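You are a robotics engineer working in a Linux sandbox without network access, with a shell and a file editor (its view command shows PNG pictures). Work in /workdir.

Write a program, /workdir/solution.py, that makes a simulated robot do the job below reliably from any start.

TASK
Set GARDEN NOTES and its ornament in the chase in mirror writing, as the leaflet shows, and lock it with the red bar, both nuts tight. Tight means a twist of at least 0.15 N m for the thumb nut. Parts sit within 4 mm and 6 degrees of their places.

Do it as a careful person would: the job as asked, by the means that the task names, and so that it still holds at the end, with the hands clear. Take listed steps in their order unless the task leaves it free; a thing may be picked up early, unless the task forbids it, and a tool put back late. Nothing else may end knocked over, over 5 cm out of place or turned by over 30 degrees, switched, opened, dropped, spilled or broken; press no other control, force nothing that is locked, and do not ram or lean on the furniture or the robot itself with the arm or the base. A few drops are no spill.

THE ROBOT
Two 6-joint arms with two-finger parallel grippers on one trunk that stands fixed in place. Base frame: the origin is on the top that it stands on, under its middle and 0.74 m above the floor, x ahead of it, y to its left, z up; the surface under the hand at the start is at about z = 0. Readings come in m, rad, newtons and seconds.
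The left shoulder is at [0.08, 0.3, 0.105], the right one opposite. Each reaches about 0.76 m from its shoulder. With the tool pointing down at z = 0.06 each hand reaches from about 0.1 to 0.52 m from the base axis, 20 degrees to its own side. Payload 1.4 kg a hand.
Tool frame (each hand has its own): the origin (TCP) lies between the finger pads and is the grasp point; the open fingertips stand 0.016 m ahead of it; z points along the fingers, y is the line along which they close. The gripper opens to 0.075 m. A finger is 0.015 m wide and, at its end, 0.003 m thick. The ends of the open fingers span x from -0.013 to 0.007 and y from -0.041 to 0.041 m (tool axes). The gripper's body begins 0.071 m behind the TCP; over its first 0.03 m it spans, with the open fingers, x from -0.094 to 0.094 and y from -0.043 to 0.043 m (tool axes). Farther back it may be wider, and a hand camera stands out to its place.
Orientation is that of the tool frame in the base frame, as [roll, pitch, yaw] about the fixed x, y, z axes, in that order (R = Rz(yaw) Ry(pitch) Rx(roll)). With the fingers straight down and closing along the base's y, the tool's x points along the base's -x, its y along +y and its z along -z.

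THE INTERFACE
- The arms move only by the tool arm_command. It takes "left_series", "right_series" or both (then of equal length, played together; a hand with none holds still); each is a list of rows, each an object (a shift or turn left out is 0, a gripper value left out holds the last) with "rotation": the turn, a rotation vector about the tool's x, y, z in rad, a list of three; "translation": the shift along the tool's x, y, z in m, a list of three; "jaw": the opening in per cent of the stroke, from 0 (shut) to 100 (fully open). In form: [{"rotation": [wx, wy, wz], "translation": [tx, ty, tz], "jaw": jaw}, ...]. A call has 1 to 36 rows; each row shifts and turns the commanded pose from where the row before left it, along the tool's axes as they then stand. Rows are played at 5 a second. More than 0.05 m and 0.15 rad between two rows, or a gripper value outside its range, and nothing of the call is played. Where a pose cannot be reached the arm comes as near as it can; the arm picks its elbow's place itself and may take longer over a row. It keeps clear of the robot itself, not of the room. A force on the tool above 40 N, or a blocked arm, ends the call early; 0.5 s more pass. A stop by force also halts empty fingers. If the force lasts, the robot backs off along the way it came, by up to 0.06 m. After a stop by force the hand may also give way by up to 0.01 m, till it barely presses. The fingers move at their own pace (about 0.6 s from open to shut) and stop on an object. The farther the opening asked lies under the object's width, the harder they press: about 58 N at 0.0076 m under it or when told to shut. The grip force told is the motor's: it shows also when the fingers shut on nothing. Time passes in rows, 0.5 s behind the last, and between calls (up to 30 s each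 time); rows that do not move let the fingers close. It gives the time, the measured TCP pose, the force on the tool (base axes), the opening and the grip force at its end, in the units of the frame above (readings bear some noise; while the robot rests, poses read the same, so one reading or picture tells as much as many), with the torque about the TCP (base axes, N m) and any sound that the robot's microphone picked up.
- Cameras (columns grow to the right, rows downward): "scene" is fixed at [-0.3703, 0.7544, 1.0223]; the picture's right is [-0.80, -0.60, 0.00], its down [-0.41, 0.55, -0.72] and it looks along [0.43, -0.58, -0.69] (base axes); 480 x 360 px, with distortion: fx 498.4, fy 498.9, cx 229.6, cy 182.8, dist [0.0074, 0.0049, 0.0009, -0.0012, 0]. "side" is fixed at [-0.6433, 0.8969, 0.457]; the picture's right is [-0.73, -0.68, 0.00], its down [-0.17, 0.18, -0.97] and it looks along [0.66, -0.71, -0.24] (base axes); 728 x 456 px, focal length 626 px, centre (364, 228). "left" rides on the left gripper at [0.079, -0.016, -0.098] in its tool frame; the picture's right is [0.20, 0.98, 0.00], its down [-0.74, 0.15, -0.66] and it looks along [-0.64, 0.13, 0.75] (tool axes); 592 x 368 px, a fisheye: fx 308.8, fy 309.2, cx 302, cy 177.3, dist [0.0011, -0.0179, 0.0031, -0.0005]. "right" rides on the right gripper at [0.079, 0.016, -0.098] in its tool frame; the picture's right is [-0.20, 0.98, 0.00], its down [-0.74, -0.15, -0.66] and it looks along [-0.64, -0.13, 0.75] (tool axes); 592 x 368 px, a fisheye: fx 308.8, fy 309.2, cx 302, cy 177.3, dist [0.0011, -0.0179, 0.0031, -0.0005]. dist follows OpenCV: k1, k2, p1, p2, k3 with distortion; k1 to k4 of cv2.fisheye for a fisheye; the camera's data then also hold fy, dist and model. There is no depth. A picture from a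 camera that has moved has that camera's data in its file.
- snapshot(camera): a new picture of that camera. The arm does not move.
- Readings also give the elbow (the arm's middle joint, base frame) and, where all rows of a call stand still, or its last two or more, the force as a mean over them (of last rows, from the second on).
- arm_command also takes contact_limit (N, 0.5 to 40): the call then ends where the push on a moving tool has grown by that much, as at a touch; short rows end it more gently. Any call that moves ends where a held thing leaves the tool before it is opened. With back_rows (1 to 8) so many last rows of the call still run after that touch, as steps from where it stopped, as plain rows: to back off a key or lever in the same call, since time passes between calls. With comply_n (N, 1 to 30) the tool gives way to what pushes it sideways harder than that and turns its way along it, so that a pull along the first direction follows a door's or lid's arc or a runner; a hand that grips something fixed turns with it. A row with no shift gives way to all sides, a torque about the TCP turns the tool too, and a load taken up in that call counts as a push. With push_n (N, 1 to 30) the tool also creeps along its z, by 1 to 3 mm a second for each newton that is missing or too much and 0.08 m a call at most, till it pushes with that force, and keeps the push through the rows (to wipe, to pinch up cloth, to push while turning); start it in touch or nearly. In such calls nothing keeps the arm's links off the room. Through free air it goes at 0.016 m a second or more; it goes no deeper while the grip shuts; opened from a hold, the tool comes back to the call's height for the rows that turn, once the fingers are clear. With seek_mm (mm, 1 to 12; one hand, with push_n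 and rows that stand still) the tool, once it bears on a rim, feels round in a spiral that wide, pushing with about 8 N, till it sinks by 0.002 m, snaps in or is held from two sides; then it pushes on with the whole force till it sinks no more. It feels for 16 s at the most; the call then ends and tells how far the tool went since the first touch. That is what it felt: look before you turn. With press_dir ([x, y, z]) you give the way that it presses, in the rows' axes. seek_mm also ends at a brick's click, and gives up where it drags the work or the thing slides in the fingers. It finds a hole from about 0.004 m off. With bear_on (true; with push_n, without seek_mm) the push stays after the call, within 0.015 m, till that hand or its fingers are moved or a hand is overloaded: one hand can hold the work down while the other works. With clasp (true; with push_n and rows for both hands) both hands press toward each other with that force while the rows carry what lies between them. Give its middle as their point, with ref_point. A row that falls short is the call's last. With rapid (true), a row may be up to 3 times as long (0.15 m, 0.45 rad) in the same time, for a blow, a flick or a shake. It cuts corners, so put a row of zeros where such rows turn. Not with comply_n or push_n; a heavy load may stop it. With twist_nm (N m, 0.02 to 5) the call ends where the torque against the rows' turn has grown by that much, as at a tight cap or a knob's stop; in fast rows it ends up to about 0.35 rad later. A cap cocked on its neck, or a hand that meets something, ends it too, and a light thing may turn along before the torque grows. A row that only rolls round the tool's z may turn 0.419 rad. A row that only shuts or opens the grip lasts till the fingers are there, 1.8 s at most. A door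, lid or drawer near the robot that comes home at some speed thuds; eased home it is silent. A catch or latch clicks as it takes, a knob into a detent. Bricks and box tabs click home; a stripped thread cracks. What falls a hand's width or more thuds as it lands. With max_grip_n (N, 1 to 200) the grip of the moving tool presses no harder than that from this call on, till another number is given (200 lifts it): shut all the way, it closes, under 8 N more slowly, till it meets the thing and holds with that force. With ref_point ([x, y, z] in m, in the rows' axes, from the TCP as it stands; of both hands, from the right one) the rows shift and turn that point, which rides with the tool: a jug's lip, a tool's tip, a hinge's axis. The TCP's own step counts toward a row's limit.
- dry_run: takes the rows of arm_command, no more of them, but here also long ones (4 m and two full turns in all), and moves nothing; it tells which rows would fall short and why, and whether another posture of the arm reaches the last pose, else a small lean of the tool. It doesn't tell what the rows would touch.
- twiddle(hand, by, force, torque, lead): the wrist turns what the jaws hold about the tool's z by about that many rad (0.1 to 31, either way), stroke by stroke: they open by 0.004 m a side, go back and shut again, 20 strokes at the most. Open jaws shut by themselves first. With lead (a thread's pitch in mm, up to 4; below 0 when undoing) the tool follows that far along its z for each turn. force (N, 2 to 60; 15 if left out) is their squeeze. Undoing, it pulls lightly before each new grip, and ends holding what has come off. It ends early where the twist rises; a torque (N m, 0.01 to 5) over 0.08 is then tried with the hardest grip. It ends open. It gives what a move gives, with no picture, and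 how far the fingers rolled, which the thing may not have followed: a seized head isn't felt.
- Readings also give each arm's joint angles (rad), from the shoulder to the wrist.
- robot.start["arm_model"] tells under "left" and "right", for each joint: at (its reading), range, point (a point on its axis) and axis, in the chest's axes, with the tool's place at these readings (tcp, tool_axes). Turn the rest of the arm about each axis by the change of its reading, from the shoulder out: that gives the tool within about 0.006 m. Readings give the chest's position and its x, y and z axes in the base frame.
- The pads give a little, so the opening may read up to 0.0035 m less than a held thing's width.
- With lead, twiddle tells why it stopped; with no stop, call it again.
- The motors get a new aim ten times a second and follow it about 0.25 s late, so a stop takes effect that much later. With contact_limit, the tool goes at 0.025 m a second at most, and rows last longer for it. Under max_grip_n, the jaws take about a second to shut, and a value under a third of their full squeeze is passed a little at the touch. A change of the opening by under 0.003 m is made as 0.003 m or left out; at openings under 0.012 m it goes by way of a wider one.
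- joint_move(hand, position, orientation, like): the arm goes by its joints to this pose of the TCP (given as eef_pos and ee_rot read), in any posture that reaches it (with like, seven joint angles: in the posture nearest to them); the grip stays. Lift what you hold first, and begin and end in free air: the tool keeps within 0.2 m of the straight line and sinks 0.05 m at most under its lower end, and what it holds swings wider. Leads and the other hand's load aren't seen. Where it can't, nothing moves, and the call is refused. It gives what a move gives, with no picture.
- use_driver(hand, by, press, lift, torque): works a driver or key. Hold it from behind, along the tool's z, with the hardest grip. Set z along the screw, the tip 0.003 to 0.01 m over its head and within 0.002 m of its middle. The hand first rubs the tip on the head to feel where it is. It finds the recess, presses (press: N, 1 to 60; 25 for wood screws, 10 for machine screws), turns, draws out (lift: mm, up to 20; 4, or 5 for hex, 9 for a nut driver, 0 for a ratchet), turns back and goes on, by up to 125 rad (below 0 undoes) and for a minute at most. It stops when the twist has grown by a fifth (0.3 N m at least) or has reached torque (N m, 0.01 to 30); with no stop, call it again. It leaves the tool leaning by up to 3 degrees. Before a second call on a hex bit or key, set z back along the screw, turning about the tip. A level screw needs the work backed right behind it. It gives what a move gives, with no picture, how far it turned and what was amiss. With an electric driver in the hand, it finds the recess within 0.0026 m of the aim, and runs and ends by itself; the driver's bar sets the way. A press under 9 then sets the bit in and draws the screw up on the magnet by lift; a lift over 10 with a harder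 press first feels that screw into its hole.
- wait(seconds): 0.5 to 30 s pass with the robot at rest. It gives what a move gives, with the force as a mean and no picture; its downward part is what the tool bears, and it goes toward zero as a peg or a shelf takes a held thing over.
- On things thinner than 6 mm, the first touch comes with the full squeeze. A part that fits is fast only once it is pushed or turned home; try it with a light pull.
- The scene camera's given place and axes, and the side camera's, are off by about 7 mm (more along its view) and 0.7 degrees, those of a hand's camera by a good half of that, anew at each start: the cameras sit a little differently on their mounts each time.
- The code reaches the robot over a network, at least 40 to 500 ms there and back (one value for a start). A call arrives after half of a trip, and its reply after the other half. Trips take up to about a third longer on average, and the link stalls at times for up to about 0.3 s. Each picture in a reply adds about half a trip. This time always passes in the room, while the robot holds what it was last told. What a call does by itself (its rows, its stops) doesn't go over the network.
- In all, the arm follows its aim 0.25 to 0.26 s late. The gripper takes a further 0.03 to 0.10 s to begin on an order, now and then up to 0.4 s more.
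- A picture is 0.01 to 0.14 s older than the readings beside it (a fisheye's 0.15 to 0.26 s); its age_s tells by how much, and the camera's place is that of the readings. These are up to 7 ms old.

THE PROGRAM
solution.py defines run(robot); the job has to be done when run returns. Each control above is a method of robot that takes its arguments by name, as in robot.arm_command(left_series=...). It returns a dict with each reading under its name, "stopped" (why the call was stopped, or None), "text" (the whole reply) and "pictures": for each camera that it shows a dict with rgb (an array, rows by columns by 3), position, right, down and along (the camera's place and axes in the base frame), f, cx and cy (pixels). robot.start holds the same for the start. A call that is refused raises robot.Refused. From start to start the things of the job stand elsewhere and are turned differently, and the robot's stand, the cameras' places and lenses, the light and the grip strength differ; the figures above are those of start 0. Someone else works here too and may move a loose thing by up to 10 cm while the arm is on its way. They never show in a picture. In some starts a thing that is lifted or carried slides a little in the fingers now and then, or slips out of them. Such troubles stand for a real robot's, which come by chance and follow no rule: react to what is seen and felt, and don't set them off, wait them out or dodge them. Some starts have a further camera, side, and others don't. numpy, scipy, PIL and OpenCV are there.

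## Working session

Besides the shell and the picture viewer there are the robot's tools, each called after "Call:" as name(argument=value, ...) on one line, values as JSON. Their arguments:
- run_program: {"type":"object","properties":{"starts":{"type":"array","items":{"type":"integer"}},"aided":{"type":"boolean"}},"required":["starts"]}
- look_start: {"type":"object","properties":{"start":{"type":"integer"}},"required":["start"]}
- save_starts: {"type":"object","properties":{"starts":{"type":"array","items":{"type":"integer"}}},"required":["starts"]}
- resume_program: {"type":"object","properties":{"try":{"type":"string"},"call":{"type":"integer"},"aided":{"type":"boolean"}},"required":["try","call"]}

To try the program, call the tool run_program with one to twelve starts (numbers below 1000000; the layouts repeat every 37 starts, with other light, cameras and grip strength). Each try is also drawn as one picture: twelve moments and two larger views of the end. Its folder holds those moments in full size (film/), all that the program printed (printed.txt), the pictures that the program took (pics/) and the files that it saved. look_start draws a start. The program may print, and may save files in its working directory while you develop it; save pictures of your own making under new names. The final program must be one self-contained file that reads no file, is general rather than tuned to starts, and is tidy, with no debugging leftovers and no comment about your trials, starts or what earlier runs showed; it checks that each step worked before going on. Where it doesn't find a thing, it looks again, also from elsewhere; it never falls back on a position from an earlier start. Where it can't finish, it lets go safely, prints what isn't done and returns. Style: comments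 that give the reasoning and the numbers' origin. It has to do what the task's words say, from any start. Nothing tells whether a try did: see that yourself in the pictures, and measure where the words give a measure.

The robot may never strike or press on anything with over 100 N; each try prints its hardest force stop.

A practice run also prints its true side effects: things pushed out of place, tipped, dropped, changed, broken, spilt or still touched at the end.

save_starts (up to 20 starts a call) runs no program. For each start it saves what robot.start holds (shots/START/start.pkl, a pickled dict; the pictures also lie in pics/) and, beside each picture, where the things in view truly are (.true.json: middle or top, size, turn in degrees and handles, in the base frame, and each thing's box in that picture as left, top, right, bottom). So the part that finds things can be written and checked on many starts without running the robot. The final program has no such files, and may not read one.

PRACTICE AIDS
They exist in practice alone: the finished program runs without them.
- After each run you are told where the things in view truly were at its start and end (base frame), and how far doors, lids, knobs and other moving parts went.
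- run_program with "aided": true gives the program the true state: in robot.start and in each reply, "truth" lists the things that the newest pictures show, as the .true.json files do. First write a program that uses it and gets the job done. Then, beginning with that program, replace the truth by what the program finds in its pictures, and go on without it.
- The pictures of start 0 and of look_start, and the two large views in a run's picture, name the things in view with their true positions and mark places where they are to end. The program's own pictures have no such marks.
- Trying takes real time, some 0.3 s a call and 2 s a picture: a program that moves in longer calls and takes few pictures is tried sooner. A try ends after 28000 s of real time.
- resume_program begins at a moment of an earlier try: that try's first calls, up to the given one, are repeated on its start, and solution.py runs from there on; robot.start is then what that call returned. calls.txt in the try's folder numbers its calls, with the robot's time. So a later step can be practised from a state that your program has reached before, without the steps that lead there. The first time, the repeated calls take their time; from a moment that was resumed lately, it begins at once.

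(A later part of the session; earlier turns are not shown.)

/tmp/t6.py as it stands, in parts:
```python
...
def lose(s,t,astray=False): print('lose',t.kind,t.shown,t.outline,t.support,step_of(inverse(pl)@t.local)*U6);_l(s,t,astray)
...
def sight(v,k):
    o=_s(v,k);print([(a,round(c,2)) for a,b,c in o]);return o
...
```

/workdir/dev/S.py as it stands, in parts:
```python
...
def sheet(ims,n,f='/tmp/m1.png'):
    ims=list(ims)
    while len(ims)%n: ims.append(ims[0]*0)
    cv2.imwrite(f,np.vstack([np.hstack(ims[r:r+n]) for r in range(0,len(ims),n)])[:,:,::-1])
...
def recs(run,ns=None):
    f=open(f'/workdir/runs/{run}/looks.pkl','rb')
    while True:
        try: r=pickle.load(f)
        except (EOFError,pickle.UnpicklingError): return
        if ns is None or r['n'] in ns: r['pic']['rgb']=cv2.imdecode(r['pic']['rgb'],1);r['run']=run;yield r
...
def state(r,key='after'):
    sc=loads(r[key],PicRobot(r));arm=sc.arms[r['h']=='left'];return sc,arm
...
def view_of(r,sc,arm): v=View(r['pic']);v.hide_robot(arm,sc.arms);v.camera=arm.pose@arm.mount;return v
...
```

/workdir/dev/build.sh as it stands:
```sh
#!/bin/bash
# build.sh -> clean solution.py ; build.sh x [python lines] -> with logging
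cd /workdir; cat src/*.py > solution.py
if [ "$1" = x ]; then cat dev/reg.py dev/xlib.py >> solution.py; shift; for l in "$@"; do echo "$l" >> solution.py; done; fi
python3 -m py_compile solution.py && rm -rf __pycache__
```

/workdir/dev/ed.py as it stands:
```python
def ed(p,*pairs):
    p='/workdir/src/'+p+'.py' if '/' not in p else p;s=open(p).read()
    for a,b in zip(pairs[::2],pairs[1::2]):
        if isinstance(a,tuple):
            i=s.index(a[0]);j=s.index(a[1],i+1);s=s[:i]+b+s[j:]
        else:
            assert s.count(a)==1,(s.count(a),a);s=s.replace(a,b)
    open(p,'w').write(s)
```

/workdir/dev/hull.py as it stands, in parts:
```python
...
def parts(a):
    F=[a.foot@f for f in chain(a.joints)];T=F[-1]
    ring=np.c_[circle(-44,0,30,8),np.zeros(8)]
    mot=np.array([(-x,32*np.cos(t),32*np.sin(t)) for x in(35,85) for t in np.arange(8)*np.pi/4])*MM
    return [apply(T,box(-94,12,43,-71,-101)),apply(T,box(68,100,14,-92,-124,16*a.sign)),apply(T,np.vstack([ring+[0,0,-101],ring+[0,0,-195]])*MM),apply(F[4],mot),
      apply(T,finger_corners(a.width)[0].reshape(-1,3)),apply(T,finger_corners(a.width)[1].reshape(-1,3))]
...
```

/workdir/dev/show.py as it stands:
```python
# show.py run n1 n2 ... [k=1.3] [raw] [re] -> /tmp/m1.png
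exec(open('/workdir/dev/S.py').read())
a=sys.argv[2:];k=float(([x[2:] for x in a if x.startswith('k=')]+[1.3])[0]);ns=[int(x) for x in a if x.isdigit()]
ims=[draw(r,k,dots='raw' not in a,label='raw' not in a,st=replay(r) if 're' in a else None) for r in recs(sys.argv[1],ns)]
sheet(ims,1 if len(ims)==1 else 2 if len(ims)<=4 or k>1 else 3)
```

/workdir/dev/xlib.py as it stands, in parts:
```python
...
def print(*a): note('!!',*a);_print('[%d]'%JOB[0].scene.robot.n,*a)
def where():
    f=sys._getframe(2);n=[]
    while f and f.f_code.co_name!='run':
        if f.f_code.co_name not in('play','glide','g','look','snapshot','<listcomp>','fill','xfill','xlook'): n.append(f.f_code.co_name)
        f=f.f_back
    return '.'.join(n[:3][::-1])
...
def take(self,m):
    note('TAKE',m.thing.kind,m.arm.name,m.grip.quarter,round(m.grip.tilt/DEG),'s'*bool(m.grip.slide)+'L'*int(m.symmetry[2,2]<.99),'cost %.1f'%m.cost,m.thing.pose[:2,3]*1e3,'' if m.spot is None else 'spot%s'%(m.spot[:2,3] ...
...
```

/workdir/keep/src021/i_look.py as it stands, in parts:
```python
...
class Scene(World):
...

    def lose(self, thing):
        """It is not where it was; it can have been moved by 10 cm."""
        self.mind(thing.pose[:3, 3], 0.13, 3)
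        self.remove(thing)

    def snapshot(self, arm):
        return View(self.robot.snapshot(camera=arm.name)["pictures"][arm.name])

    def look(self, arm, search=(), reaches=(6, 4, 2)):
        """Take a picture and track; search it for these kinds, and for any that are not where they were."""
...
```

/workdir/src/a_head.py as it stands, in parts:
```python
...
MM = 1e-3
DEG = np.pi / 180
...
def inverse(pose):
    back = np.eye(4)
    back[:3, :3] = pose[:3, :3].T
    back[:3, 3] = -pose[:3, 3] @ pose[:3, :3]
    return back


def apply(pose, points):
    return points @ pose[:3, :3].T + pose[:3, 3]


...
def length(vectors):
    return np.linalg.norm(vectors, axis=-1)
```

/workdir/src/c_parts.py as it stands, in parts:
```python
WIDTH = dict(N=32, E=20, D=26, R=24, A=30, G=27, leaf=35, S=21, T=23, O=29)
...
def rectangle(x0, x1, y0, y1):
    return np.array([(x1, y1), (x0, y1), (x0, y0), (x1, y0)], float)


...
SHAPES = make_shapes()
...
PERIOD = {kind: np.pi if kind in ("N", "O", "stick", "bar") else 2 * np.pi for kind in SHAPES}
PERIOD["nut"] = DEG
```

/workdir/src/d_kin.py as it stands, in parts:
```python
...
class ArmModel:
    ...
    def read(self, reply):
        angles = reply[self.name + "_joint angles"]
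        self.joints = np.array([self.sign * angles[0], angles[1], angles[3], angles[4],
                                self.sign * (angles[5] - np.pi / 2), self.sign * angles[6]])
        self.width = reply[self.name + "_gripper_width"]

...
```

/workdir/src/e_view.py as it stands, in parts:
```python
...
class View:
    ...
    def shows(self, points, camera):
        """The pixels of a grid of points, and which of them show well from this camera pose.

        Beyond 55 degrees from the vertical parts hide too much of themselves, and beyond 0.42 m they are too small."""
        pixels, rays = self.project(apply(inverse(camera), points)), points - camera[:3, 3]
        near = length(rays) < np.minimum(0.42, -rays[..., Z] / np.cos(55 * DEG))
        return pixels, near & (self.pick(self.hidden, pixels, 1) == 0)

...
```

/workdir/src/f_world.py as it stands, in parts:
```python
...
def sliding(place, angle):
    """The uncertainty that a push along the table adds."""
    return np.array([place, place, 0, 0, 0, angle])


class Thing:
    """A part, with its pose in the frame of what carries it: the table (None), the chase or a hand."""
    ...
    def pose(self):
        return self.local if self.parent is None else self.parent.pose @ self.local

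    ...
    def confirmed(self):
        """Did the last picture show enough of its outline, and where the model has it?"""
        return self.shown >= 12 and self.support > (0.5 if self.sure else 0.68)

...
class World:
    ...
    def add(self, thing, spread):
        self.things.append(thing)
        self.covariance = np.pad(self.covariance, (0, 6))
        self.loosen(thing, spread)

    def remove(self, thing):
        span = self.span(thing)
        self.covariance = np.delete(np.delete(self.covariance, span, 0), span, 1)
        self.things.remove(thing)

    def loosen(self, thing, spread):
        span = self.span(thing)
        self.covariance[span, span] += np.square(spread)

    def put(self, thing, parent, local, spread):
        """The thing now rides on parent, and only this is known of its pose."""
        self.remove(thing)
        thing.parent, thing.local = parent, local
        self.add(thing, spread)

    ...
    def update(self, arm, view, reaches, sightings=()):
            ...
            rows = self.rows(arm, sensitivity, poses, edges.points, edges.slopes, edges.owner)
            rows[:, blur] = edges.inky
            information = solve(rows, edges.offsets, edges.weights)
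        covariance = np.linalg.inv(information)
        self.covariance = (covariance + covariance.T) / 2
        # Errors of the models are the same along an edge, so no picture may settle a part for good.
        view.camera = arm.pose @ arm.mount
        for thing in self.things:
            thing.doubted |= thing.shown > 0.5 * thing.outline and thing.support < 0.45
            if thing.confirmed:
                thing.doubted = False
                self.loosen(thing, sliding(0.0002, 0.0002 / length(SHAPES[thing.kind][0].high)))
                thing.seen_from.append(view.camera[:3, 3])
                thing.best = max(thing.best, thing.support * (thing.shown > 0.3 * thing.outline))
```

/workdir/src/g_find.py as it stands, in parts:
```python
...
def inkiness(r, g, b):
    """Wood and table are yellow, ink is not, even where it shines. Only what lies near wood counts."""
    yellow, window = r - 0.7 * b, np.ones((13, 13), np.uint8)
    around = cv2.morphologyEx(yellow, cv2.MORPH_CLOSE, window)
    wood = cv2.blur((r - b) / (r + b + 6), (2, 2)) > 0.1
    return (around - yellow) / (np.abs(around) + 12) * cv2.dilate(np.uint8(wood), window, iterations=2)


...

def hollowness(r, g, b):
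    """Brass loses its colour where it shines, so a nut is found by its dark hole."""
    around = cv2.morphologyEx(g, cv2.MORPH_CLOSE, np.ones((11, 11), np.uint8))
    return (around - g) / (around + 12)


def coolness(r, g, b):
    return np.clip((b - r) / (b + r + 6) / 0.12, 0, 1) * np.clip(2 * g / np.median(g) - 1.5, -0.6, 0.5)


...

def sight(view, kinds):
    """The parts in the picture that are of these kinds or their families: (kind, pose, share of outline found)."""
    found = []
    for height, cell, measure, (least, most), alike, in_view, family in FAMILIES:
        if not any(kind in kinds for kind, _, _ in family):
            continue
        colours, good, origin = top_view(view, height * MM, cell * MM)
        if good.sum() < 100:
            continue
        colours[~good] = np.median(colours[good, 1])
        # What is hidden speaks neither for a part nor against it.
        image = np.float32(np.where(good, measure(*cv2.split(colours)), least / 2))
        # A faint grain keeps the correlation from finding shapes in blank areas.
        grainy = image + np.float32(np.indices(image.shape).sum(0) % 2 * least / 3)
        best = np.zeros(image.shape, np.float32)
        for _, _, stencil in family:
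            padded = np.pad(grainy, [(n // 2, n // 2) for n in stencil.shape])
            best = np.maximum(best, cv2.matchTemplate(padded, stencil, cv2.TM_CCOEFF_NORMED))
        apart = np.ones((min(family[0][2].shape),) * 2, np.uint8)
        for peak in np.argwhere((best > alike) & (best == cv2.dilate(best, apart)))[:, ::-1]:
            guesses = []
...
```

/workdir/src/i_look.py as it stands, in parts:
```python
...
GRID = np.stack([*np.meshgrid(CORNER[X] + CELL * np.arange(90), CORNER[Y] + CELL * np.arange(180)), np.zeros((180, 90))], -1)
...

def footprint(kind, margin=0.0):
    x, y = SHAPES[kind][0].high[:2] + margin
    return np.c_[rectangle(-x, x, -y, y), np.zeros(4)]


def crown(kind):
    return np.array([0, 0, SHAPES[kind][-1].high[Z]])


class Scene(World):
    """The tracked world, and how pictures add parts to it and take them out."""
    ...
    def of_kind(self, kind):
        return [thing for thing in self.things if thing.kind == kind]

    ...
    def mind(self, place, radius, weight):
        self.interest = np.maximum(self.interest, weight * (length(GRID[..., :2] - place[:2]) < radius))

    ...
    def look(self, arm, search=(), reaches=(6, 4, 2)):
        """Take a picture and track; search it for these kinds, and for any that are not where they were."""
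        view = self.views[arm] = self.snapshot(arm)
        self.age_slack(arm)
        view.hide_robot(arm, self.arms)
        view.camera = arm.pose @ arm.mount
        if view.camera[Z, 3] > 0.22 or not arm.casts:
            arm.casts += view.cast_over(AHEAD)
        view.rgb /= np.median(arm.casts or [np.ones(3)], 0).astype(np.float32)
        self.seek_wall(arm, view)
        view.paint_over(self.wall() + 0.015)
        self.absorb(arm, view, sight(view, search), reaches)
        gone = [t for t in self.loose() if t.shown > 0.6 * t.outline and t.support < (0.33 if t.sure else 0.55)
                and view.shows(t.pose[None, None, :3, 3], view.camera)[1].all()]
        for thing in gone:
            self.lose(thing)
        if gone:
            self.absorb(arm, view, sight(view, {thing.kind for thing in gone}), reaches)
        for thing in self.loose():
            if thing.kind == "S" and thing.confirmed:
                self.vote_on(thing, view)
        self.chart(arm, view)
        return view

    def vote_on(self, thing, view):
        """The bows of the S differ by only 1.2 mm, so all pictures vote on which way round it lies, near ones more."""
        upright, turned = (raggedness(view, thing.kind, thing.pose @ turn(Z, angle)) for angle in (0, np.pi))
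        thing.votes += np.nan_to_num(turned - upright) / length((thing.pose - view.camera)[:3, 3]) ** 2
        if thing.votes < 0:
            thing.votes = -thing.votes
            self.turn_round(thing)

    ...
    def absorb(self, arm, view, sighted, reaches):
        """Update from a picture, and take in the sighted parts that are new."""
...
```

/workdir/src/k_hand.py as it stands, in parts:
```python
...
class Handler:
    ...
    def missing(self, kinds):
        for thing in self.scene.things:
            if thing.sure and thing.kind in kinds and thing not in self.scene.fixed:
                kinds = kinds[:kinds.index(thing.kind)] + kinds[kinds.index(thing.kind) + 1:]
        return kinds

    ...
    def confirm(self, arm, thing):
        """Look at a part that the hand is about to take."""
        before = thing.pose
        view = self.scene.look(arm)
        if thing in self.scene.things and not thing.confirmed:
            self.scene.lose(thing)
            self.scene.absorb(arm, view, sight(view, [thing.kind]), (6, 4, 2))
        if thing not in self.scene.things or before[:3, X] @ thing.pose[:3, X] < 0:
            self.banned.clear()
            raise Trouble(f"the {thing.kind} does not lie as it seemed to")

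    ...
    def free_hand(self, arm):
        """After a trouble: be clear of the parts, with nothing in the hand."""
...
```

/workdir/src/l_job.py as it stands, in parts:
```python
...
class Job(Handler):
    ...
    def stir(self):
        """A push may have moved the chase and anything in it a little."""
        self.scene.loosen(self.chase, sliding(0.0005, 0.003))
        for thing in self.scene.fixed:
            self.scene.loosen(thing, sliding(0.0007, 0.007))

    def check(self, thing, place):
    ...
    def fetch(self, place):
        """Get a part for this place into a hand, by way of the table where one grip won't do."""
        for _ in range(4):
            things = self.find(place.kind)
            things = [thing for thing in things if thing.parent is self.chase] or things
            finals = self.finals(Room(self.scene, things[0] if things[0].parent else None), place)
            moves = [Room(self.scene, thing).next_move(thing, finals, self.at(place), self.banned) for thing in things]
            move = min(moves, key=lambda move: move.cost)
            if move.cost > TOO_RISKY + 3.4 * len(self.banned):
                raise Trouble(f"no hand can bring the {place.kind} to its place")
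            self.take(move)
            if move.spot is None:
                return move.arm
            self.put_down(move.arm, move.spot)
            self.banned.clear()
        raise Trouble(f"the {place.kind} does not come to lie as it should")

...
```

View /tmp/m1.png

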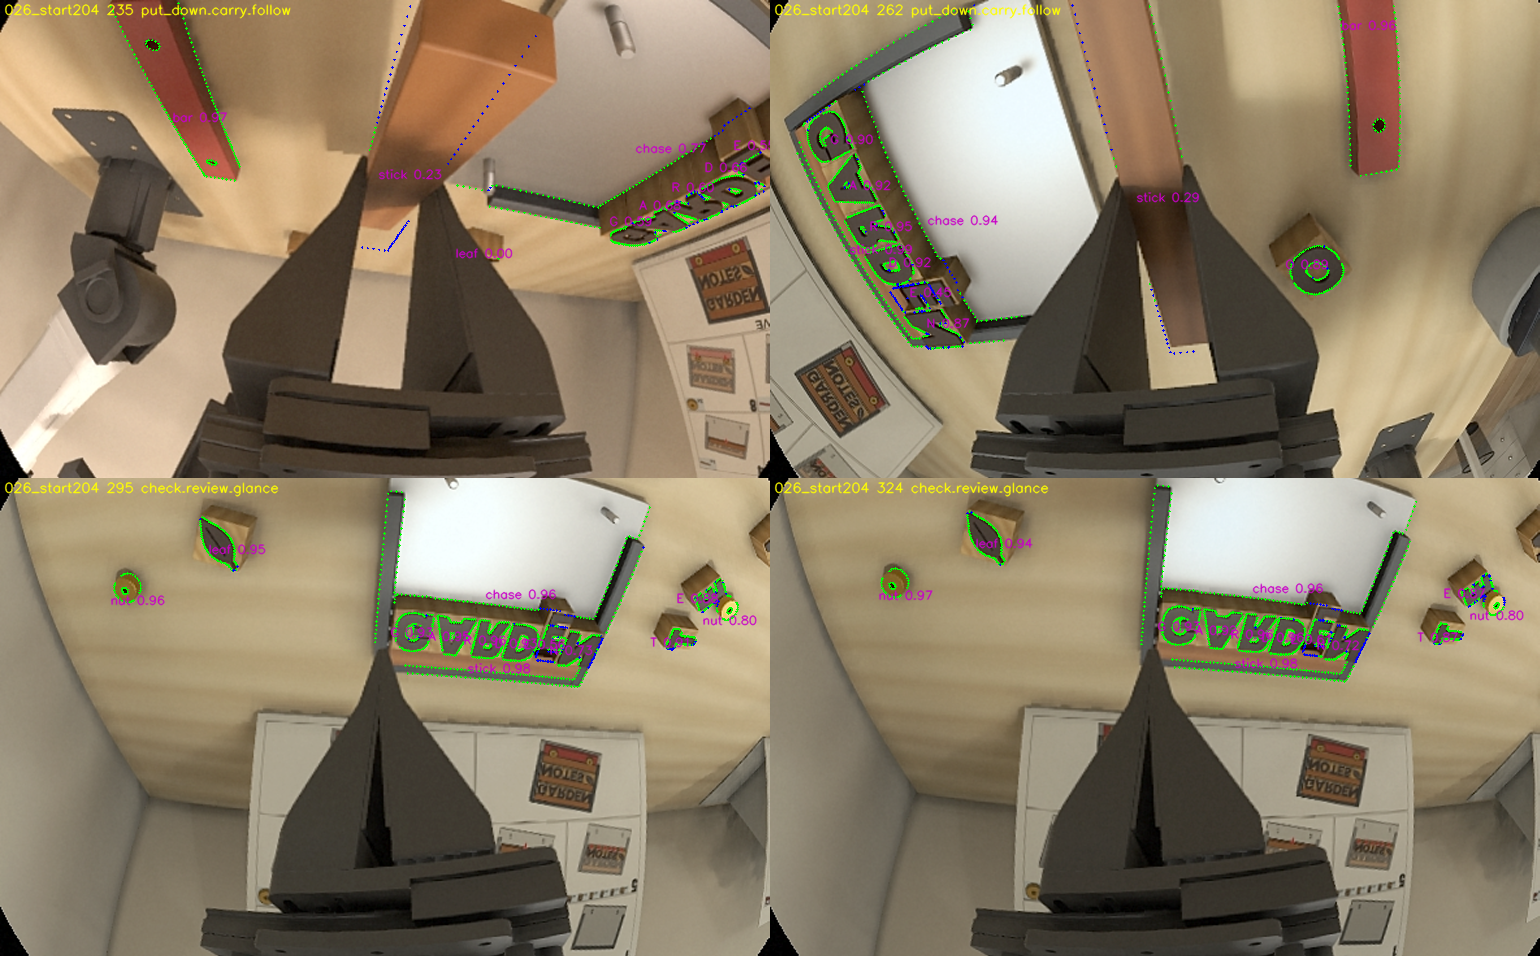

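```bash
cd /workdir; cat > /tmp/t1.py <<'EOF'
exec(open('/workdir/dev/S.py').read())
Thing.doubted=False
from collections import defaultdict
C=defaultdict(lambda:[0,0])
for run in sys.argv[1:]:
    for r in recs(run):
        if not('glance' in r['tag'] or 'release' in r['tag'] and r['n']%3==0): continue
        sc,a=state(r)
        fx=[t for t in sc.fixed if t.kind in WIDTH and t.shown>.5*t.outline]
        if len(fx)<2: continue
        v=view_of(r,sc,a);v.rgb/=np.median(a.casts,0).astype(np.float32)
        S=sight(v,WIDTH);out=[]
        for t in fx:
            if not v.shows(apply(t.pose,footprint(t.kind)+[0,0,.022])[None],v.camera)[1].all(): continue
            m=[(length((p-t.pose)[:2,3])*1e3,s) for k,p,s in S if k==t.kind and length((p-t.pose)[:2,3])<.03]
            C[t.kind,r['tag'][-6:]][0]+=bool(m) and m[0][1]>.58;C[t.kind,r['tag'][-6:]][1]+=1
            if t.support<.6: print(run,r['n'],t.kind,'%.2f'%t.support,np.round(m,2))
print({k:v for k,v in sorted(C.items())})
EOF
python3 /tmp/t1.py 026_start204 025_start196 025_start198 025_start185 025_start200 025_start202 2>&1 | tail -40
```

```text
{('A', 'elease'): [np.int64(1), 5], ('A', 'glance'): [np.int64(37), 124], ('D', 'elease'): [0, 15], ('D', 'glance'): [np.int64(2), 129], ('E', 'elease'): [0, 20], ('E', 'glance'): [0, 230], ('G', 'elease'): [0, 2], ('G', 'glance'): [np.int64(92), 145], ('N', 'elease'): [np.int64(2), 3], ('N', 'glance'): [np.int64(175), 281], ('O', 'elease'): [0, 4], ('O', 'glance'): [np.int64(28), 116], ('R', 'elease'): [0, 10], ('R', 'glance'): [0, 126], ('S', 'elease'): [0, 7], ('S', 'glance'): [np.int64(1), 116], ('T', 'elease'): [0, 4], ('T', 'glance'): [0, 118], ('leaf', 'elease'): [np.int64(1), 1], ('leaf', 'glance'): [np.int64(114), 125]}
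```

```bash
cd /workdir; cat > /tmp/e3.py <<'EOF'
exec(open('/workdir/dev/ed.py').read())
ed('f_world','''            thing.doubted |= thing.shown > 0.5 * thing.outline and thing.support < 0.45
''','',
'''        """Did the last picture show enough of its outline, and where the model has it?"""
        return self.shown >= 12 and self.support > (0.5 if self.sure else 0.68)''',
'''        """Did the last picture show enough of its outline, and where the model has it? A letter can half fit one
        stroke off, so more is asked of what is in doubt."""
        return self.shown >= 12 and self.support > (0.5 if self.sure and not self.doubted else 0.68)''')
ed('g_find','''def sight(view, kinds):
    """The parts in the picture that are of these kinds or their families: (kind, pose, share of outline found)."""''',
'''def sight(view, kinds, known=()):
    """The parts in the picture that are of these kinds or their families: (kind, pose, share of outline found).

    Known blocks are blanked out, since a block with close neighbours is unlike its stencil."""''',
'''        # A faint grain''','''        for thing in known:
            corners = (apply(thing.pose, footprint(thing.kind)) - origin)[:, :2] / (cell * MM)
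            cv2.fillConvexPoly(image, np.int32(np.rint(corners)), 0)
        # A faint grain''')
ed('i_look','''        if gone:
            self.absorb(arm, view, sight(view, {thing.kind for thing in gone}), reaches)
''','''        if sought := {thing.kind for thing in gone} | self.astray.intersection(search):
            known = [thing for thing in self.things if thing.kind in WIDTH and thing.confirmed and thing is not arm.held]
            self.absorb(arm, view, sight(view, sought, known), reaches)
        for thing in self.fixed:
            thing.doubted |= thing.kind in WIDTH and thing.shown > 0.5 * thing.outline and thing.support < 0.45
''',
'''def footprint(kind, margin=0.0):
    x, y = SHAPES[kind][0].high[:2] + margin
    return np.c_[rectangle(-x, x, -y, y), np.zeros(4)]


def crown(kind):
    return np.array([0, 0, SHAPES[kind][-1].high[Z]])


''','')
ed('c_parts','''PERIOD["nut"] = DEG
''','''PERIOD["nut"] = DEG


def footprint(kind):
    x, y = SHAPES[kind][0].high[:2]
    return np.c_[rectangle(-x, x, -y, y), np.zeros(4)]


def crown(kind):
    return np.array([0, 0, SHAPES[kind][-1].high[Z]])
''')
EOF
python3 /tmp/e3.py; grep -n "footprint(" src/*.py | cut -c1-140; sed -i 's/S=sight(v,WIDTH);out=\[\]/out=[]/; s/            m=\[/            S=sight(v,WIDTH,[u for u in sc.things if u.kind in WIDTH and u.confirmed and u is not t and u is not a.held]);m=[/; s/        if len(fx)<2: continue/        if len(fx)<2 or "glance" in r["tag"] and r["n"]%3 and "204" not in run: continue/' /tmp/t1.py; python3 /tmp/t1.py 026_start204 025_start196 025_start185 025_start200 025_start202 2>&1 | tail -40 | sed 's/np.int64//g'
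```

```text
src/c_parts.py:103:def footprint(kind):
src/g_find.py:104:            corners = (apply(thing.pose, footprint(thing.kind)) - origin)[:, :2] / (cell * MM)
src/i_look.py:109:        return min([apply(thing.pose, footprint(thing.kind))[:, Y].min() for thing in self.things if thing.sure] + [-0.41]
src/i_look.py:136:                corners = (apply(thing.pose, footprint(thing.kind))[:, :2] - CORNER) / CELL
src/j_plan.py:66:    corners = footprint(kind)
src/l_job.py:44:        corners = footprint(thing.kind) * (thing.kind != "nut")
{('A', 'elease'): [(3), 4], ('A', 'glance'): [(13), 22], ('D', 'elease'): [(6), 13], ('D', 'glance'): [(15), 21], ('E', 'elease'): [(10), 18], ('E', 'glance'): [(27), 36], ('G', 'elease'): [0, 1], ('G', 'glance'): [(13), 27], ('N', 'elease'): [(2), 3], ('N', 'glance'): [(25), 51], ('O', 'elease'): [(2), 3], ('O', 'glance'): [(16), 21], ('R', 'elease'): [(6), 9], ('R', 'glance'): [(12), 23], ('S', 'elease'): [(6), 7], ('S', 'glance'): [(17), 21], ('T', 'elease'): [(2), 3], ('T', 'glance'): [(15), 20], ('leaf', 'elease'): [(1), 1], ('leaf', 'glance'): [(22), 22]}
```

```bash
cd /workdir; dev/build.sh x 'CAP=2500' 'LAST=8' 'def run(r): resume(r,"025_start204","07")'
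```

```text
(no output)
```

Call:
resume_program(try="025_start204", call=205)

```text
start 204: the program ran to its end; ended at 1409 s after 377 calls; force stops 0; side effects: none; picture: runs/027_start204/film.png
truly, at the start (base frame, m): type chase middle [0.375, -0.13, 0.013], turned -90.0 degrees; spacing stick middle [0.5, 0.165, 0.007], turned -21.0 degrees; letter g block middle [0.438, -0.308, 0.012], turned 65.0 degrees; letter a block middle [0.208, -0.121, 0.012], turned -41.0 degrees; letter r block middle [0.498, -0.108, 0.012], turned 170.0 degrees; letter d block middle [0.481, 0.053, 0.012], turned 164.0 degrees; letter e block middle [0.34, 0.047, 0.012], turned 53.0 degrees; letter n block middle [0.231, -0.206, 0.012], turned 93.0 degrees; spacing stick middle [0.227, 0.206, 0.007], turned -163.0 degrees; letter n block middle [0.27, 0.108, 0.012], turned 59.0 degrees; letter o block middle [0.187, -0.059, 0.012], turned -146.0 degrees; letter t block middle [0.389, 0.042, 0.012], turned -175.0 degrees; letter e block middle [0.256, 0.007, 0.012], turned 101.0 degrees; letter s block middle [0.203, -0.411, 0.012], turned 76.0 degrees; leaf block middle [0.352, -0.329, 0.012], turned 72.0 degrees; spacing stick middle [0.272, -0.327, 0.007], turned -76.0 degrees
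truly, at the end (base frame, m): type chase middle [0.375, -0.13, 0.013], turned -90.0 degrees; spacing stick middle [0.385, -0.13, 0.014], turned -90.0 degrees; letter g block middle [0.412, -0.195, 0.019], turned -90.0 degrees; letter a block middle [0.412, -0.166, 0.019], turned -90.0 degrees; letter r block middle [0.412, -0.139, 0.019], turned -90.0 degrees; letter d block middle [0.412, -0.114, 0.019], turned -90.0 degrees; letter e block middle [0.432, -0.001, 0.012], turned 0.0 degrees; letter n block middle [0.412, -0.065, 0.019], turned 90.0 degrees; spacing stick middle [0.227, 0.206, 0.007], turned -163.0 degrees; letter n block middle [0.27, 0.108, 0.012], turned 59.0 degrees; letter o block middle [0.187, -0.059, 0.012], turned -146.0 degrees; letter t block middle [0.389, 0.042, 0.012], turned -175.0 degrees; letter e block middle [0.412, -0.091, 0.019], turned -90.0 degrees; letter s block middle [0.203, -0.411, 0.012], turned 76.0 degrees; leaf block middle [0.357, -0.067, 0.019], turned -90.0 degrees; spacing stick middle [0.44, -0.129, 0.014], turned 90.0 degrees
[227] stick: something is in the way, 8 mm too high
[234] AUDIT back to 4 R True [0.4 0.2 0.2]
[238] AUDIT back to 2 E True [0.8 2.1 0.1]
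[244] E: the E is not seen in its place
[263] E: something is in the way, 8 mm too high
[269] E: something is in the way, 8 mm too high
[295] E: the R does not lie as it seemed to
[314] E: the E does not lie as it seemed to
[386] E: something is in the way, 23 mm too high
dev cap
```

```bash
cd /workdir; grep -n "LOOK\|!!\|DONE\|TAKE" runs/027_start204/log.txt | cut -c1-170 | sed -n 4,78p
```

```text
20:223 LOOK l lay_stick.hover.follow 19 chase:109/0.87 leaf:14/0.39 S:92/0.58 E:43/0.59 stick*:47/0.98 held[-0.   0.3 -0.1 -0.   0.7 -0.2]  
25:!! stick: something is in the way, 8 mm too high
28:230 LOOK l put_down.carry.follow 19 chase:54/0.78 E:28/0.47 R:69/0.51 A:61/0.59 stick*:66/0.19 held[-0.   0.3 -0.1 -0.   0.7 -0.2]  
32:234 LOOK l free_hand.put_down.release 19 chase:52/0.83 leaf:29/0.38 S:48/0.53 D:44/0.52 R:57/0.41 A:51/0.48 G:63/0.54   
33:!! AUDIT back to 4 R True [0.4 0.2 0.2]
38:238 LOOK r check.review.glance 19 chase:170/0.92 E:79/0.42   wall-538
39:DONE 4 R [1.8 0.1 0.2 0.  0.  0.3] 109/0.94
40:!! AUDIT back to 2 E True [0.8 2.1 0.1]
43:240 LOOK r check.review.glance 19 chase:148/0.96 E:86/0.59   wall-539
45:242 LOOK r check.review.glance 19 chase:137/0.93   wall-539
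47:244 LOOK r check.review.glance 19 chase:169/0.96 E:80/0.49   wall-539
48:!! E: the E is not seen in its place
51:246 LOOK r work.survey.glance 18 chase:148/0.96   wall-540
53:248 LOOK r work.survey.glance 19 chase:155/0.96 E+:80/0.93   wall-540
55:250 LOOK r work.survey.glance 20 chase:115/0.95 T+:69/0.72   wall-539
56:TAKE G right 2 8 L cost 8.3 [ 417.3 -197.6] 
59:253 LOOK r take.take.confirm 19 chase:151/0.92  LOST T 
70:!! E: something is in the way, 8 mm too high
77:!! E: something is in the way, 8 mm too high
86:278 LOOK r free_hand.put_down.release 19 chase:103/0.69   
88:TAKE A right 0 8  cost 2.3 [ 416.9 -169.1] 
91:281 LOOK r take.take.confirm 19 chase:108/0.83   
102:292 LOOK r free_hand.put_down.release 19 chase:52/0.80   
103:TAKE R right 0 8  cost 1.7 [ 416.8 -141.3] 
106:295 LOOK r take.take.confirm 18 chase:108/0.94  LOST R 
107:!! E: the R does not lie as it seemed to
110:TAKE D right 0 8  cost 1.7 [ 417.2 -114.7] 
113:299 LOOK r take.take.confirm 18 chase:140/0.96   
124:310 LOOK r free_hand.put_down.release 18 chase:57/0.95   
125:TAKE E right 0 16  cost 1.5 [402.9 -92.6] 
129:314 LOOK r take.take.confirm 17 chase:160/0.97  LOST E 
130:!! E: the E does not lie as it seemed to
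134:317 LOOK r work.survey.glance 18 chase:170/0.97 R+:125/0.93   wall-539
136:319 LOOK r work.survey.glance 18 chase:109/0.96   wall-540
140:323 LOOK l work.survey.glance 18 chase:99/0.87   wall-539
144:327 LOOK r work.survey.glance 18    wall-540
146:329 LOOK r work.survey.glance 18 chase:85/0.92   wall-539
148:331 LOOK r work.survey.glance 18 chase:165/0.96   wall-540
152:335 LOOK l work.survey.glance 18    wall-540
156:339 LOOK r work.survey.glance 18    wall-538
160:343 LOOK l work.survey.glance 18 chase:166/0.92   wall-538
164:347 LOOK r work.survey.glance 18 chase:67/0.94   wall-538
168:351 LOOK l work.survey.glance 18    wall-538
170:353 LOOK l work.survey.glance 18    wall-538
171:TAKE R right 1 -8  cost 0.7 [ 415.8 -145.8] 
176:358 LOOK r take.take.confirm 18 chase:122/0.96   
186:368 LOOK r free_hand.put_down.release 18 chase:104/0.89   
187:TAKE E left 0 -32  cost 2.8 [345.2  46.5] 
192:373 LOOK l take.take.confirm 18 E:71/0.54 N:91/0.58 chase:27/0.91   
200:381 LOOK l set_block.hover.follow 18 chase:107/0.86 S:91/0.50 E*:58/0.81 held[ 0.3  0.3  1.   0.2 -1.3 -0.3]  
206:!! E: something is in the way, 23 mm too high
213:393 LOOK l free_hand.put_down.release 18 chase:56/0.90   
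218:397 LOOK r work.survey.glance 18 chase:13/0.99   wall-539
222:401 LOOK l work.survey.glance 18    wall-539
226:405 LOOK r work.survey.glance 18 chase:133/0.93   wall-539
230:409 LOOK l work.survey.glance 18    wall-539
234:413 LOOK r work.survey.glance 18 chase:85/0.92   wall-539
236:415 LOOK r work.survey.glance 18 chase:39/0.91   wall-537
240:419 LOOK l work.survey.glance 18 chase:169/0.93   wall-537
244:423 LOOK r work.survey.glance 18 chase:68/0.94   wall-537
248:427 LOOK l work.survey.glance 18    wall-537
252:431 LOOK r work.survey.glance 19 chase:73/0.96 E+:105/0.83   wall-539
254:433 LOOK r work.survey.glance 19 chase:167/0.93   wall-539
255:TAKE E right 2 -8  cost 1.0 [405.1 -95.4] 
258:436 LOOK r take.take.confirm 19 chase:89/0.92   
267:445 LOOK r set_block.hover.follow 19 chase:92/0.94 E*:61/0.83 held[ 1.8 -0.2  0.8 -0.1 -1.1  0.2]  
274:452 LOOK r work.set_block.release 19 chase:90/0.95   
275:DONE 2 E [ 0.5 -0.2  0.  -0.   0.   0. ] 106/0.89
277:TAKE D right 0 8  cost 0.3 [317.1  -2.5] 
280:455 LOOK r take.take.confirm 19 chase:56/0.95   
288:463 LOOK r set_block.hover.follow 19 chase:134/0.96 D*:92/0.96 held[-0.5  0.  -0.3  0.1 -0.1 -0.1]  
296:471 LOOK r work.set_block.release 19 chase:141/0.96   
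297:DONE 3 D [-0.2 -0.7  0.1 -0.  -0.   0. ] 112/0.91
299:TAKE R right 0 0  cost 0.2 [ 297.5 -260.9] 
302:474 LOOK r take.take.confirm 19 chase:69/0.87   
```

```bash
cd /workdir; python3 dev/show.py 027_start204 314 317 331 419 k=1.3
```

```text
(no output)
```

View /tmp/m1.png

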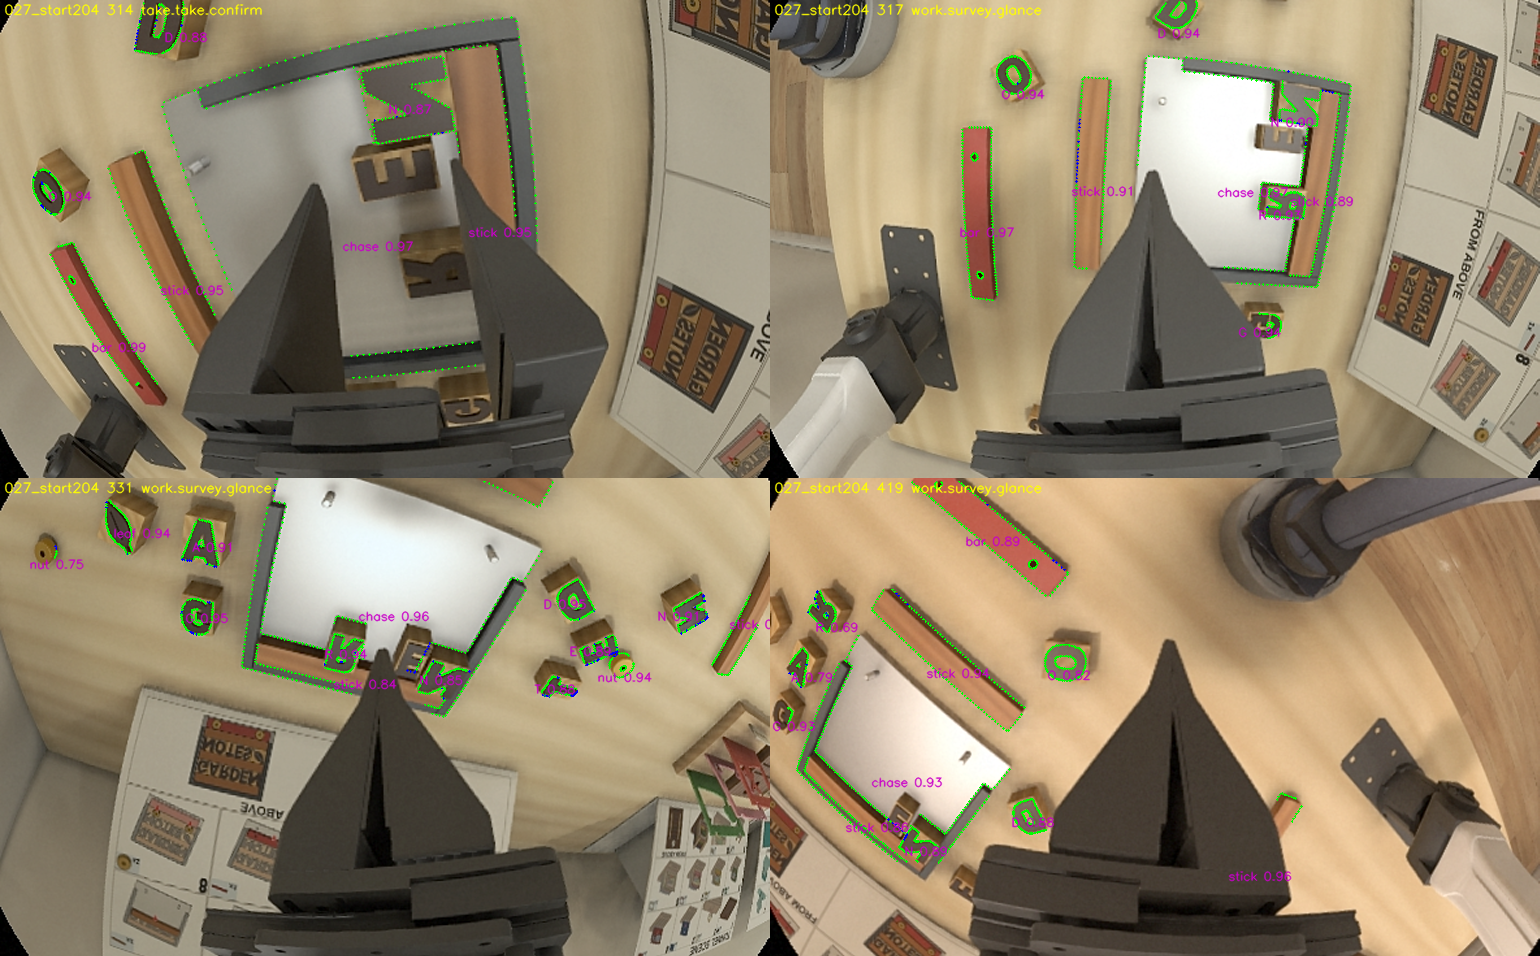

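```bash
cd /workdir; cat > /tmp/t2.py <<'EOF'
exec(open('/workdir/dev/S.py').read())
Thing.doubted=False
tv=top_view;ims=[]
for r in recs('027_start204',[295,314,317,319,329,331,405,415,419,423]):
    sc,a=state(r);v=view_of(r,sc,a);v.rgb/=np.median(a.casts,0).astype(np.float32);ch=sc.of_kind('chase')[0]
    known=[u for u in sc.things if u.kind in WIDTH and u.confirmed]
    out=[]
    for lift in (0,.0076):
      for kn in ((),known):
        top_view=lambda view,h,c:tv(view,h+lift,c)
        out.append(' '.join('%s%.2f'%(k,s) for k,p,s in sight(v,WIDTH,kn) if np.abs((inverse(ch.pose)@p)[:2,3]).max()<.08 and k!='N'))
    print(r['n'],out)
    if r['n'] in (295,314,317,331):
        col,good,o=tv(v,.0296,.0015);im=np.float32(np.where(good,inkiness(*cv2.split(col)),.1));c=((ch.pose[:2,3]-o[:2])/.0015).astype(int)
        f=lambda im:cv2.resize(cv2.getRectSubPix(im,(120,120),c.astype(float)),None,fx=3,fy=3)
        ims+=[f(np.uint8(col.clip(0,255))),f(np.uint8(np.dstack([im]*3).clip(0,1)*255))]
sheet(ims,4)
EOF
python3 /tmp/t2.py
```

```text
295 ['', '', '', '']
314 ['', '', '', '']
317 ['R0.73', '', 'R0.72', '']
319 ['R0.94', '', 'R0.94', '']
329 ['', '', '', '']
331 ['', '', '', '']
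405 ['', '', '', '']
415 ['', '', '', '']
419 ['', '', '', '']
423 ['', '', '', '']
```

View /tmp/m1.png

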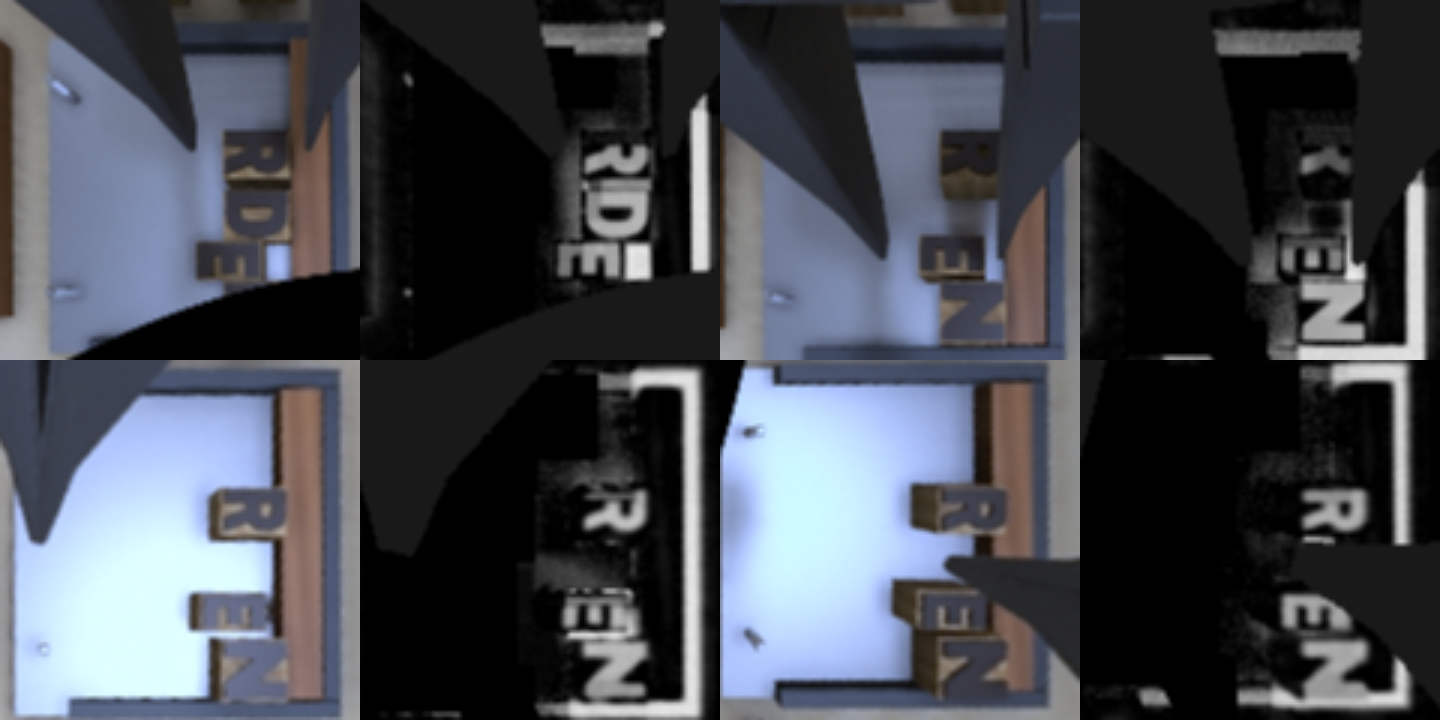

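```bash
cd /workdir; cat > /tmp/e4.py <<'EOF'
exec(open('/workdir/dev/ed.py').read())
ed('g_find','''        for thing in known:
            corners = (apply(thing.pose, footprint(thing.kind)) - origin)[:, :2] / (cell * MM)
            cv2.fillConvexPoly(image, np.int32(np.rint(corners)), 0)
''','''        if known and measure is inkiness:
            image[good & (hollowness(*cv2.split(colours[..., [1, 0, 2]])) < 0.1)] = 0
            for thing in known:
                corners = (apply(thing.pose, footprint(thing.kind)) - origin)[:, :2] / (cell * MM)
                cv2.fillConvexPoly(image, np.int32(np.rint(corners)), 0)
''')
EOF
python3 /tmp/e4.py; sed -i 's/known=\[u for u in sc.things if u.kind in WIDTH and u.confirmed\]/known=[u for u in sc.things if u.kind=="N" and u.confirmed] or sc.things[:0]+[Thing("N",shift(5))]/' /tmp/t2.py; python3 /tmp/t2.py;  python3 /tmp/t1.py 026_start204 025_start196 025_start185 025_start200 025_start202 2>&1 | tail -40 | sed 's/np.int64//g'
```

```text
295 ['', '', '', '']
314 ['', 'E0.72', '', 'E0.73']
317 ['R0.73', 'R0.73 E0.81', 'R0.72', 'R0.72 E0.78']
319 ['R0.94', 'R0.94', 'R0.94', 'R0.94']
329 ['', '', '', '']
331 ['', 'R0.94', '', 'R0.94']
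405 ['', '', '', '']
415 ['', '', '', '']
419 ['', 'E0.66', '', '']
423 ['', '', '', '']
{('A', 'elease'): [(1), 4], ('A', 'glance'): [(13), 22], ('D', 'elease'): [(6), 13], ('D', 'glance'): [(15), 21], ('E', 'elease'): [(10), 18], ('E', 'glance'): [(24), 36], ('G', 'elease'): [0, 1], ('G', 'glance'): [(16), 27], ('N', 'elease'): [(2), 3], ('N', 'glance'): [(24), 51], ('O', 'elease'): [(1), 3], ('O', 'glance'): [(16), 21], ('R', 'elease'): [(6), 9], ('R', 'glance'): [(12), 23], ('S', 'elease'): [(6), 7], ('S', 'glance'): [(17), 21], ('T', 'elease'): [(2), 3], ('T', 'glance'): [(15), 20], ('leaf', 'elease'): [(1), 1], ('leaf', 'glance'): [(19), 22]}
```

```bash
cd /workdir; cat > /tmp/e5.py <<'EOF'
exec(open('/workdir/dev/ed.py').read())
ed('g_find','''            image[good & (hollowness(*cv2.split(colours[..., [1, 0, 2]])) < 0.1)] = 0
''','''            image[good & (dimness(colours[..., 0]) < 0.1)] = 0
''',
'''    Known blocks are blanked out, since a block with close neighbours is unlike its stencil."""''',
'''    A block with close neighbours is unlike its stencil. So known blocks are blanked out, and with them the bright
    gaps between blocks, where the chase's bluish floor passes for ink."""''',
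('def hollowness(','def coolness('),
'''def dimness(image):
    around = cv2.morphologyEx(image, cv2.MORPH_CLOSE, np.ones((11, 11), np.uint8))
    return (around - image) / (around + 12)


def hollowness(r, g, b):
    """Brass loses its colour where it shines, so a nut is found by its dark hole."""
    return dimness(g)


''')
ed('i_look',('        if sought := ','        for thing in self.fixed:'),
'''        if sought := {thing.kind for thing in gone} | self.astray.intersection(search):
            self.seek(arm, view, sought)
''',
'''    def vote_on(self''','''    def seek(self, arm, view, kinds):
        """Search a picture once more, for what is lost among the known parts."""
        known = [thing for thing in self.things if thing.kind in WIDTH and thing.confirmed and thing is not arm.held]
        self.absorb(arm, view, sight(view, kinds, known), (6, 4, 2))

    def vote_on(self''')
ed('k_hand','''            self.scene.absorb(arm, view, sight(view, [thing.kind]), (6, 4, 2))
''','''            self.scene.seek(arm, view, [thing.kind])
''',
'''            self.scene.lose(thing)
            self.scene.seek''','''            self.scene.lose(thing, astray=thing.parent is not None)
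            self.scene.seek''')
ed('i_look','''            self.lose(thing)
        if sought''','''            self.lose(thing, astray=thing.parent is not None)
        if sought''')
EOF
python3 /tmp/e5.py; grep -n "astray" src/*.py | cut -c1-170
```

```text
src/i_look.py:31:        self.robot, self.views, self.fixed, self.wall_rays, self.astray = robot, {}, [], [], set()
src/i_look.py:46:    def lose(self, thing, astray=False):
src/i_look.py:48:        if astray:
src/i_look.py:49:            self.astray.add(thing.kind)
src/i_look.py:73:            self.lose(thing, astray=thing.parent is not None)
src/i_look.py:74:        if sought := {thing.kind for thing in gone} | self.astray.intersection(search):
src/i_look.py:205:        if thing.kind in self.astray:
src/k_hand.py:108:            self.scene.lose(thing, astray=True)
src/k_hand.py:122:            self.scene.lose(thing, astray=thing.parent is not None)
src/k_hand.py:197:            self.scene.lose(thing, astray=True)
```

```bash
cd /workdir; cat > /tmp/e6.py <<'EOF'
exec(open('/workdir/dev/ed.py').read())
import re
for f in('i_look','k_hand'):
    p='/workdir/src/%s.py'%f;s=open(p).read();s=re.sub(r'lose\(thing, astray=[^)]*\)','lose(thing)',s);open(p,'w').write(s)
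ed('i_look',('    def lose(self','        self.remove(thing)'),
'''    def lose(self, thing):
        """It is not where it was; it can have been moved by 10 cm. Gone astray from a hand or in the chase, it may
        lie among others or on top of them."""
        if thing.sure:
            self.mind(thing.pose[:3, 3], 0.13, 3)
            self.bare[length(GRID - thing.pose[:3, 3]) < 0.13] = 0
            if thing.parent:
                self.astray.add(thing.kind)
''')
ed('l_job','''        for thing in self.scene.fixed:
            self.scene.loosen(thing, sliding(0.0007, 0.007))
''','''        for thing in self.scene.things:
            if thing.parent is self.chase:
                self.scene.loosen(thing, sliding(0.0007, 0.007))
''',
'''                self.take(move)
                self.free_hand(move.arm)
''','''                self.take(move)
                self.stir()
                self.free_hand(move.arm)
''')
EOF
python3 /tmp/e6.py; grep -n "lose(" src/*.py dev/xlib.py | cut -c1-120;  dev/build.sh x 'CAP=2500' 'LAST=16' 'def run(r): resume(r,"025_start196","16")'
```

```text
src/i_look.py:46:    def lose(self, thing):
src/i_look.py:74:            self.lose(thing)
src/k_hand.py:108:            self.scene.lose(thing)
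src/k_hand.py:122:            self.scene.lose(thing)
src/k_hand.py:197:            self.scene.lose(thing)
src/l_job.py:115:                self.scene.lose(self.chase)
```

Call:
resume_program(try="025_start196", call=481)

```text
start 196: the program ran to its end; ended at 1341 s after 76 calls; force stops 0; side effects: none; picture: runs/028_start196/film.png
truly, at the start (base frame, m): type chase middle [0.37, -0.034, 0.013], turned -91.0 degrees; spacing stick middle [0.311, 0.255, 0.007], turned 178.0 degrees; letter g block middle [0.123, -0.001, 0.012], turned -163.0 degrees; letter a block middle [0.485, 0.134, 0.012], turned 87.0 degrees; letter r block middle [0.257, -0.277, 0.012], turned -27.0 degrees; letter d block middle [0.428, 0.143, 0.012], turned -52.0 degrees; letter e block middle [0.499, 0.071, 0.012], turned 74.0 degrees; letter n block middle [0.371, -0.381, 0.012], turned 1.0 degrees; spacing stick middle [0.498, 0.319, 0.007], turned 179.0 degrees; letter n block middle [0.318, 0.1, 0.012], turned -38.0 degrees; letter o block middle [0.38, -0.238, 0.012], turned 176.0 degrees; letter t block middle [0.355, 0.17, 0.012], turned -33.0 degrees; letter e block middle [0.519, -0.29, 0.012], turned 94.0 degrees; letter s block middle [0.259, -0.199, 0.012], turned -29.0 degrees; leaf block middle [0.191, 0.162, 0.012], turned 59.0 degrees; spacing stick middle [0.271, -0.333, 0.007], turned 4.0 degrees
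truly, at the end (base frame, m): type chase middle [0.37, -0.034, 0.013], turned -91.0 degrees; spacing stick middle [0.38, -0.034, 0.014], turned 89.0 degrees; letter g block middle [0.406, -0.1, 0.019], turned -91.0 degrees; letter a block middle [0.407, -0.071, 0.019], turned -91.0 degrees; letter r block middle [0.407, -0.044, 0.019], turned -91.0 degrees; letter d block middle [0.408, -0.019, 0.019], turned -91.0 degrees; letter e block middle [0.353, -0.019, 0.019], turned -91.0 degrees; letter n block middle [0.351, -0.097, 0.019], turned -91.0 degrees; spacing stick middle [0.325, -0.032, 0.014], turned 89.0 degrees; letter n block middle [0.409, 0.03, 0.019], turned -91.0 degrees; letter o block middle [0.352, -0.066, 0.019], turned -91.0 degrees; letter t block middle [0.352, -0.04, 0.019], turned -91.0 degrees; letter e block middle [0.408, 0.004, 0.019], turned -91.0 degrees; letter s block middle [0.353, 0.002, 0.019], turned -91.0 degrees; leaf block middle [0.354, 0.03, 0.019], turned -91.0 degrees; spacing stick middle [0.435, -0.035, 0.014], turned 89.0 degrees
dev cap
```

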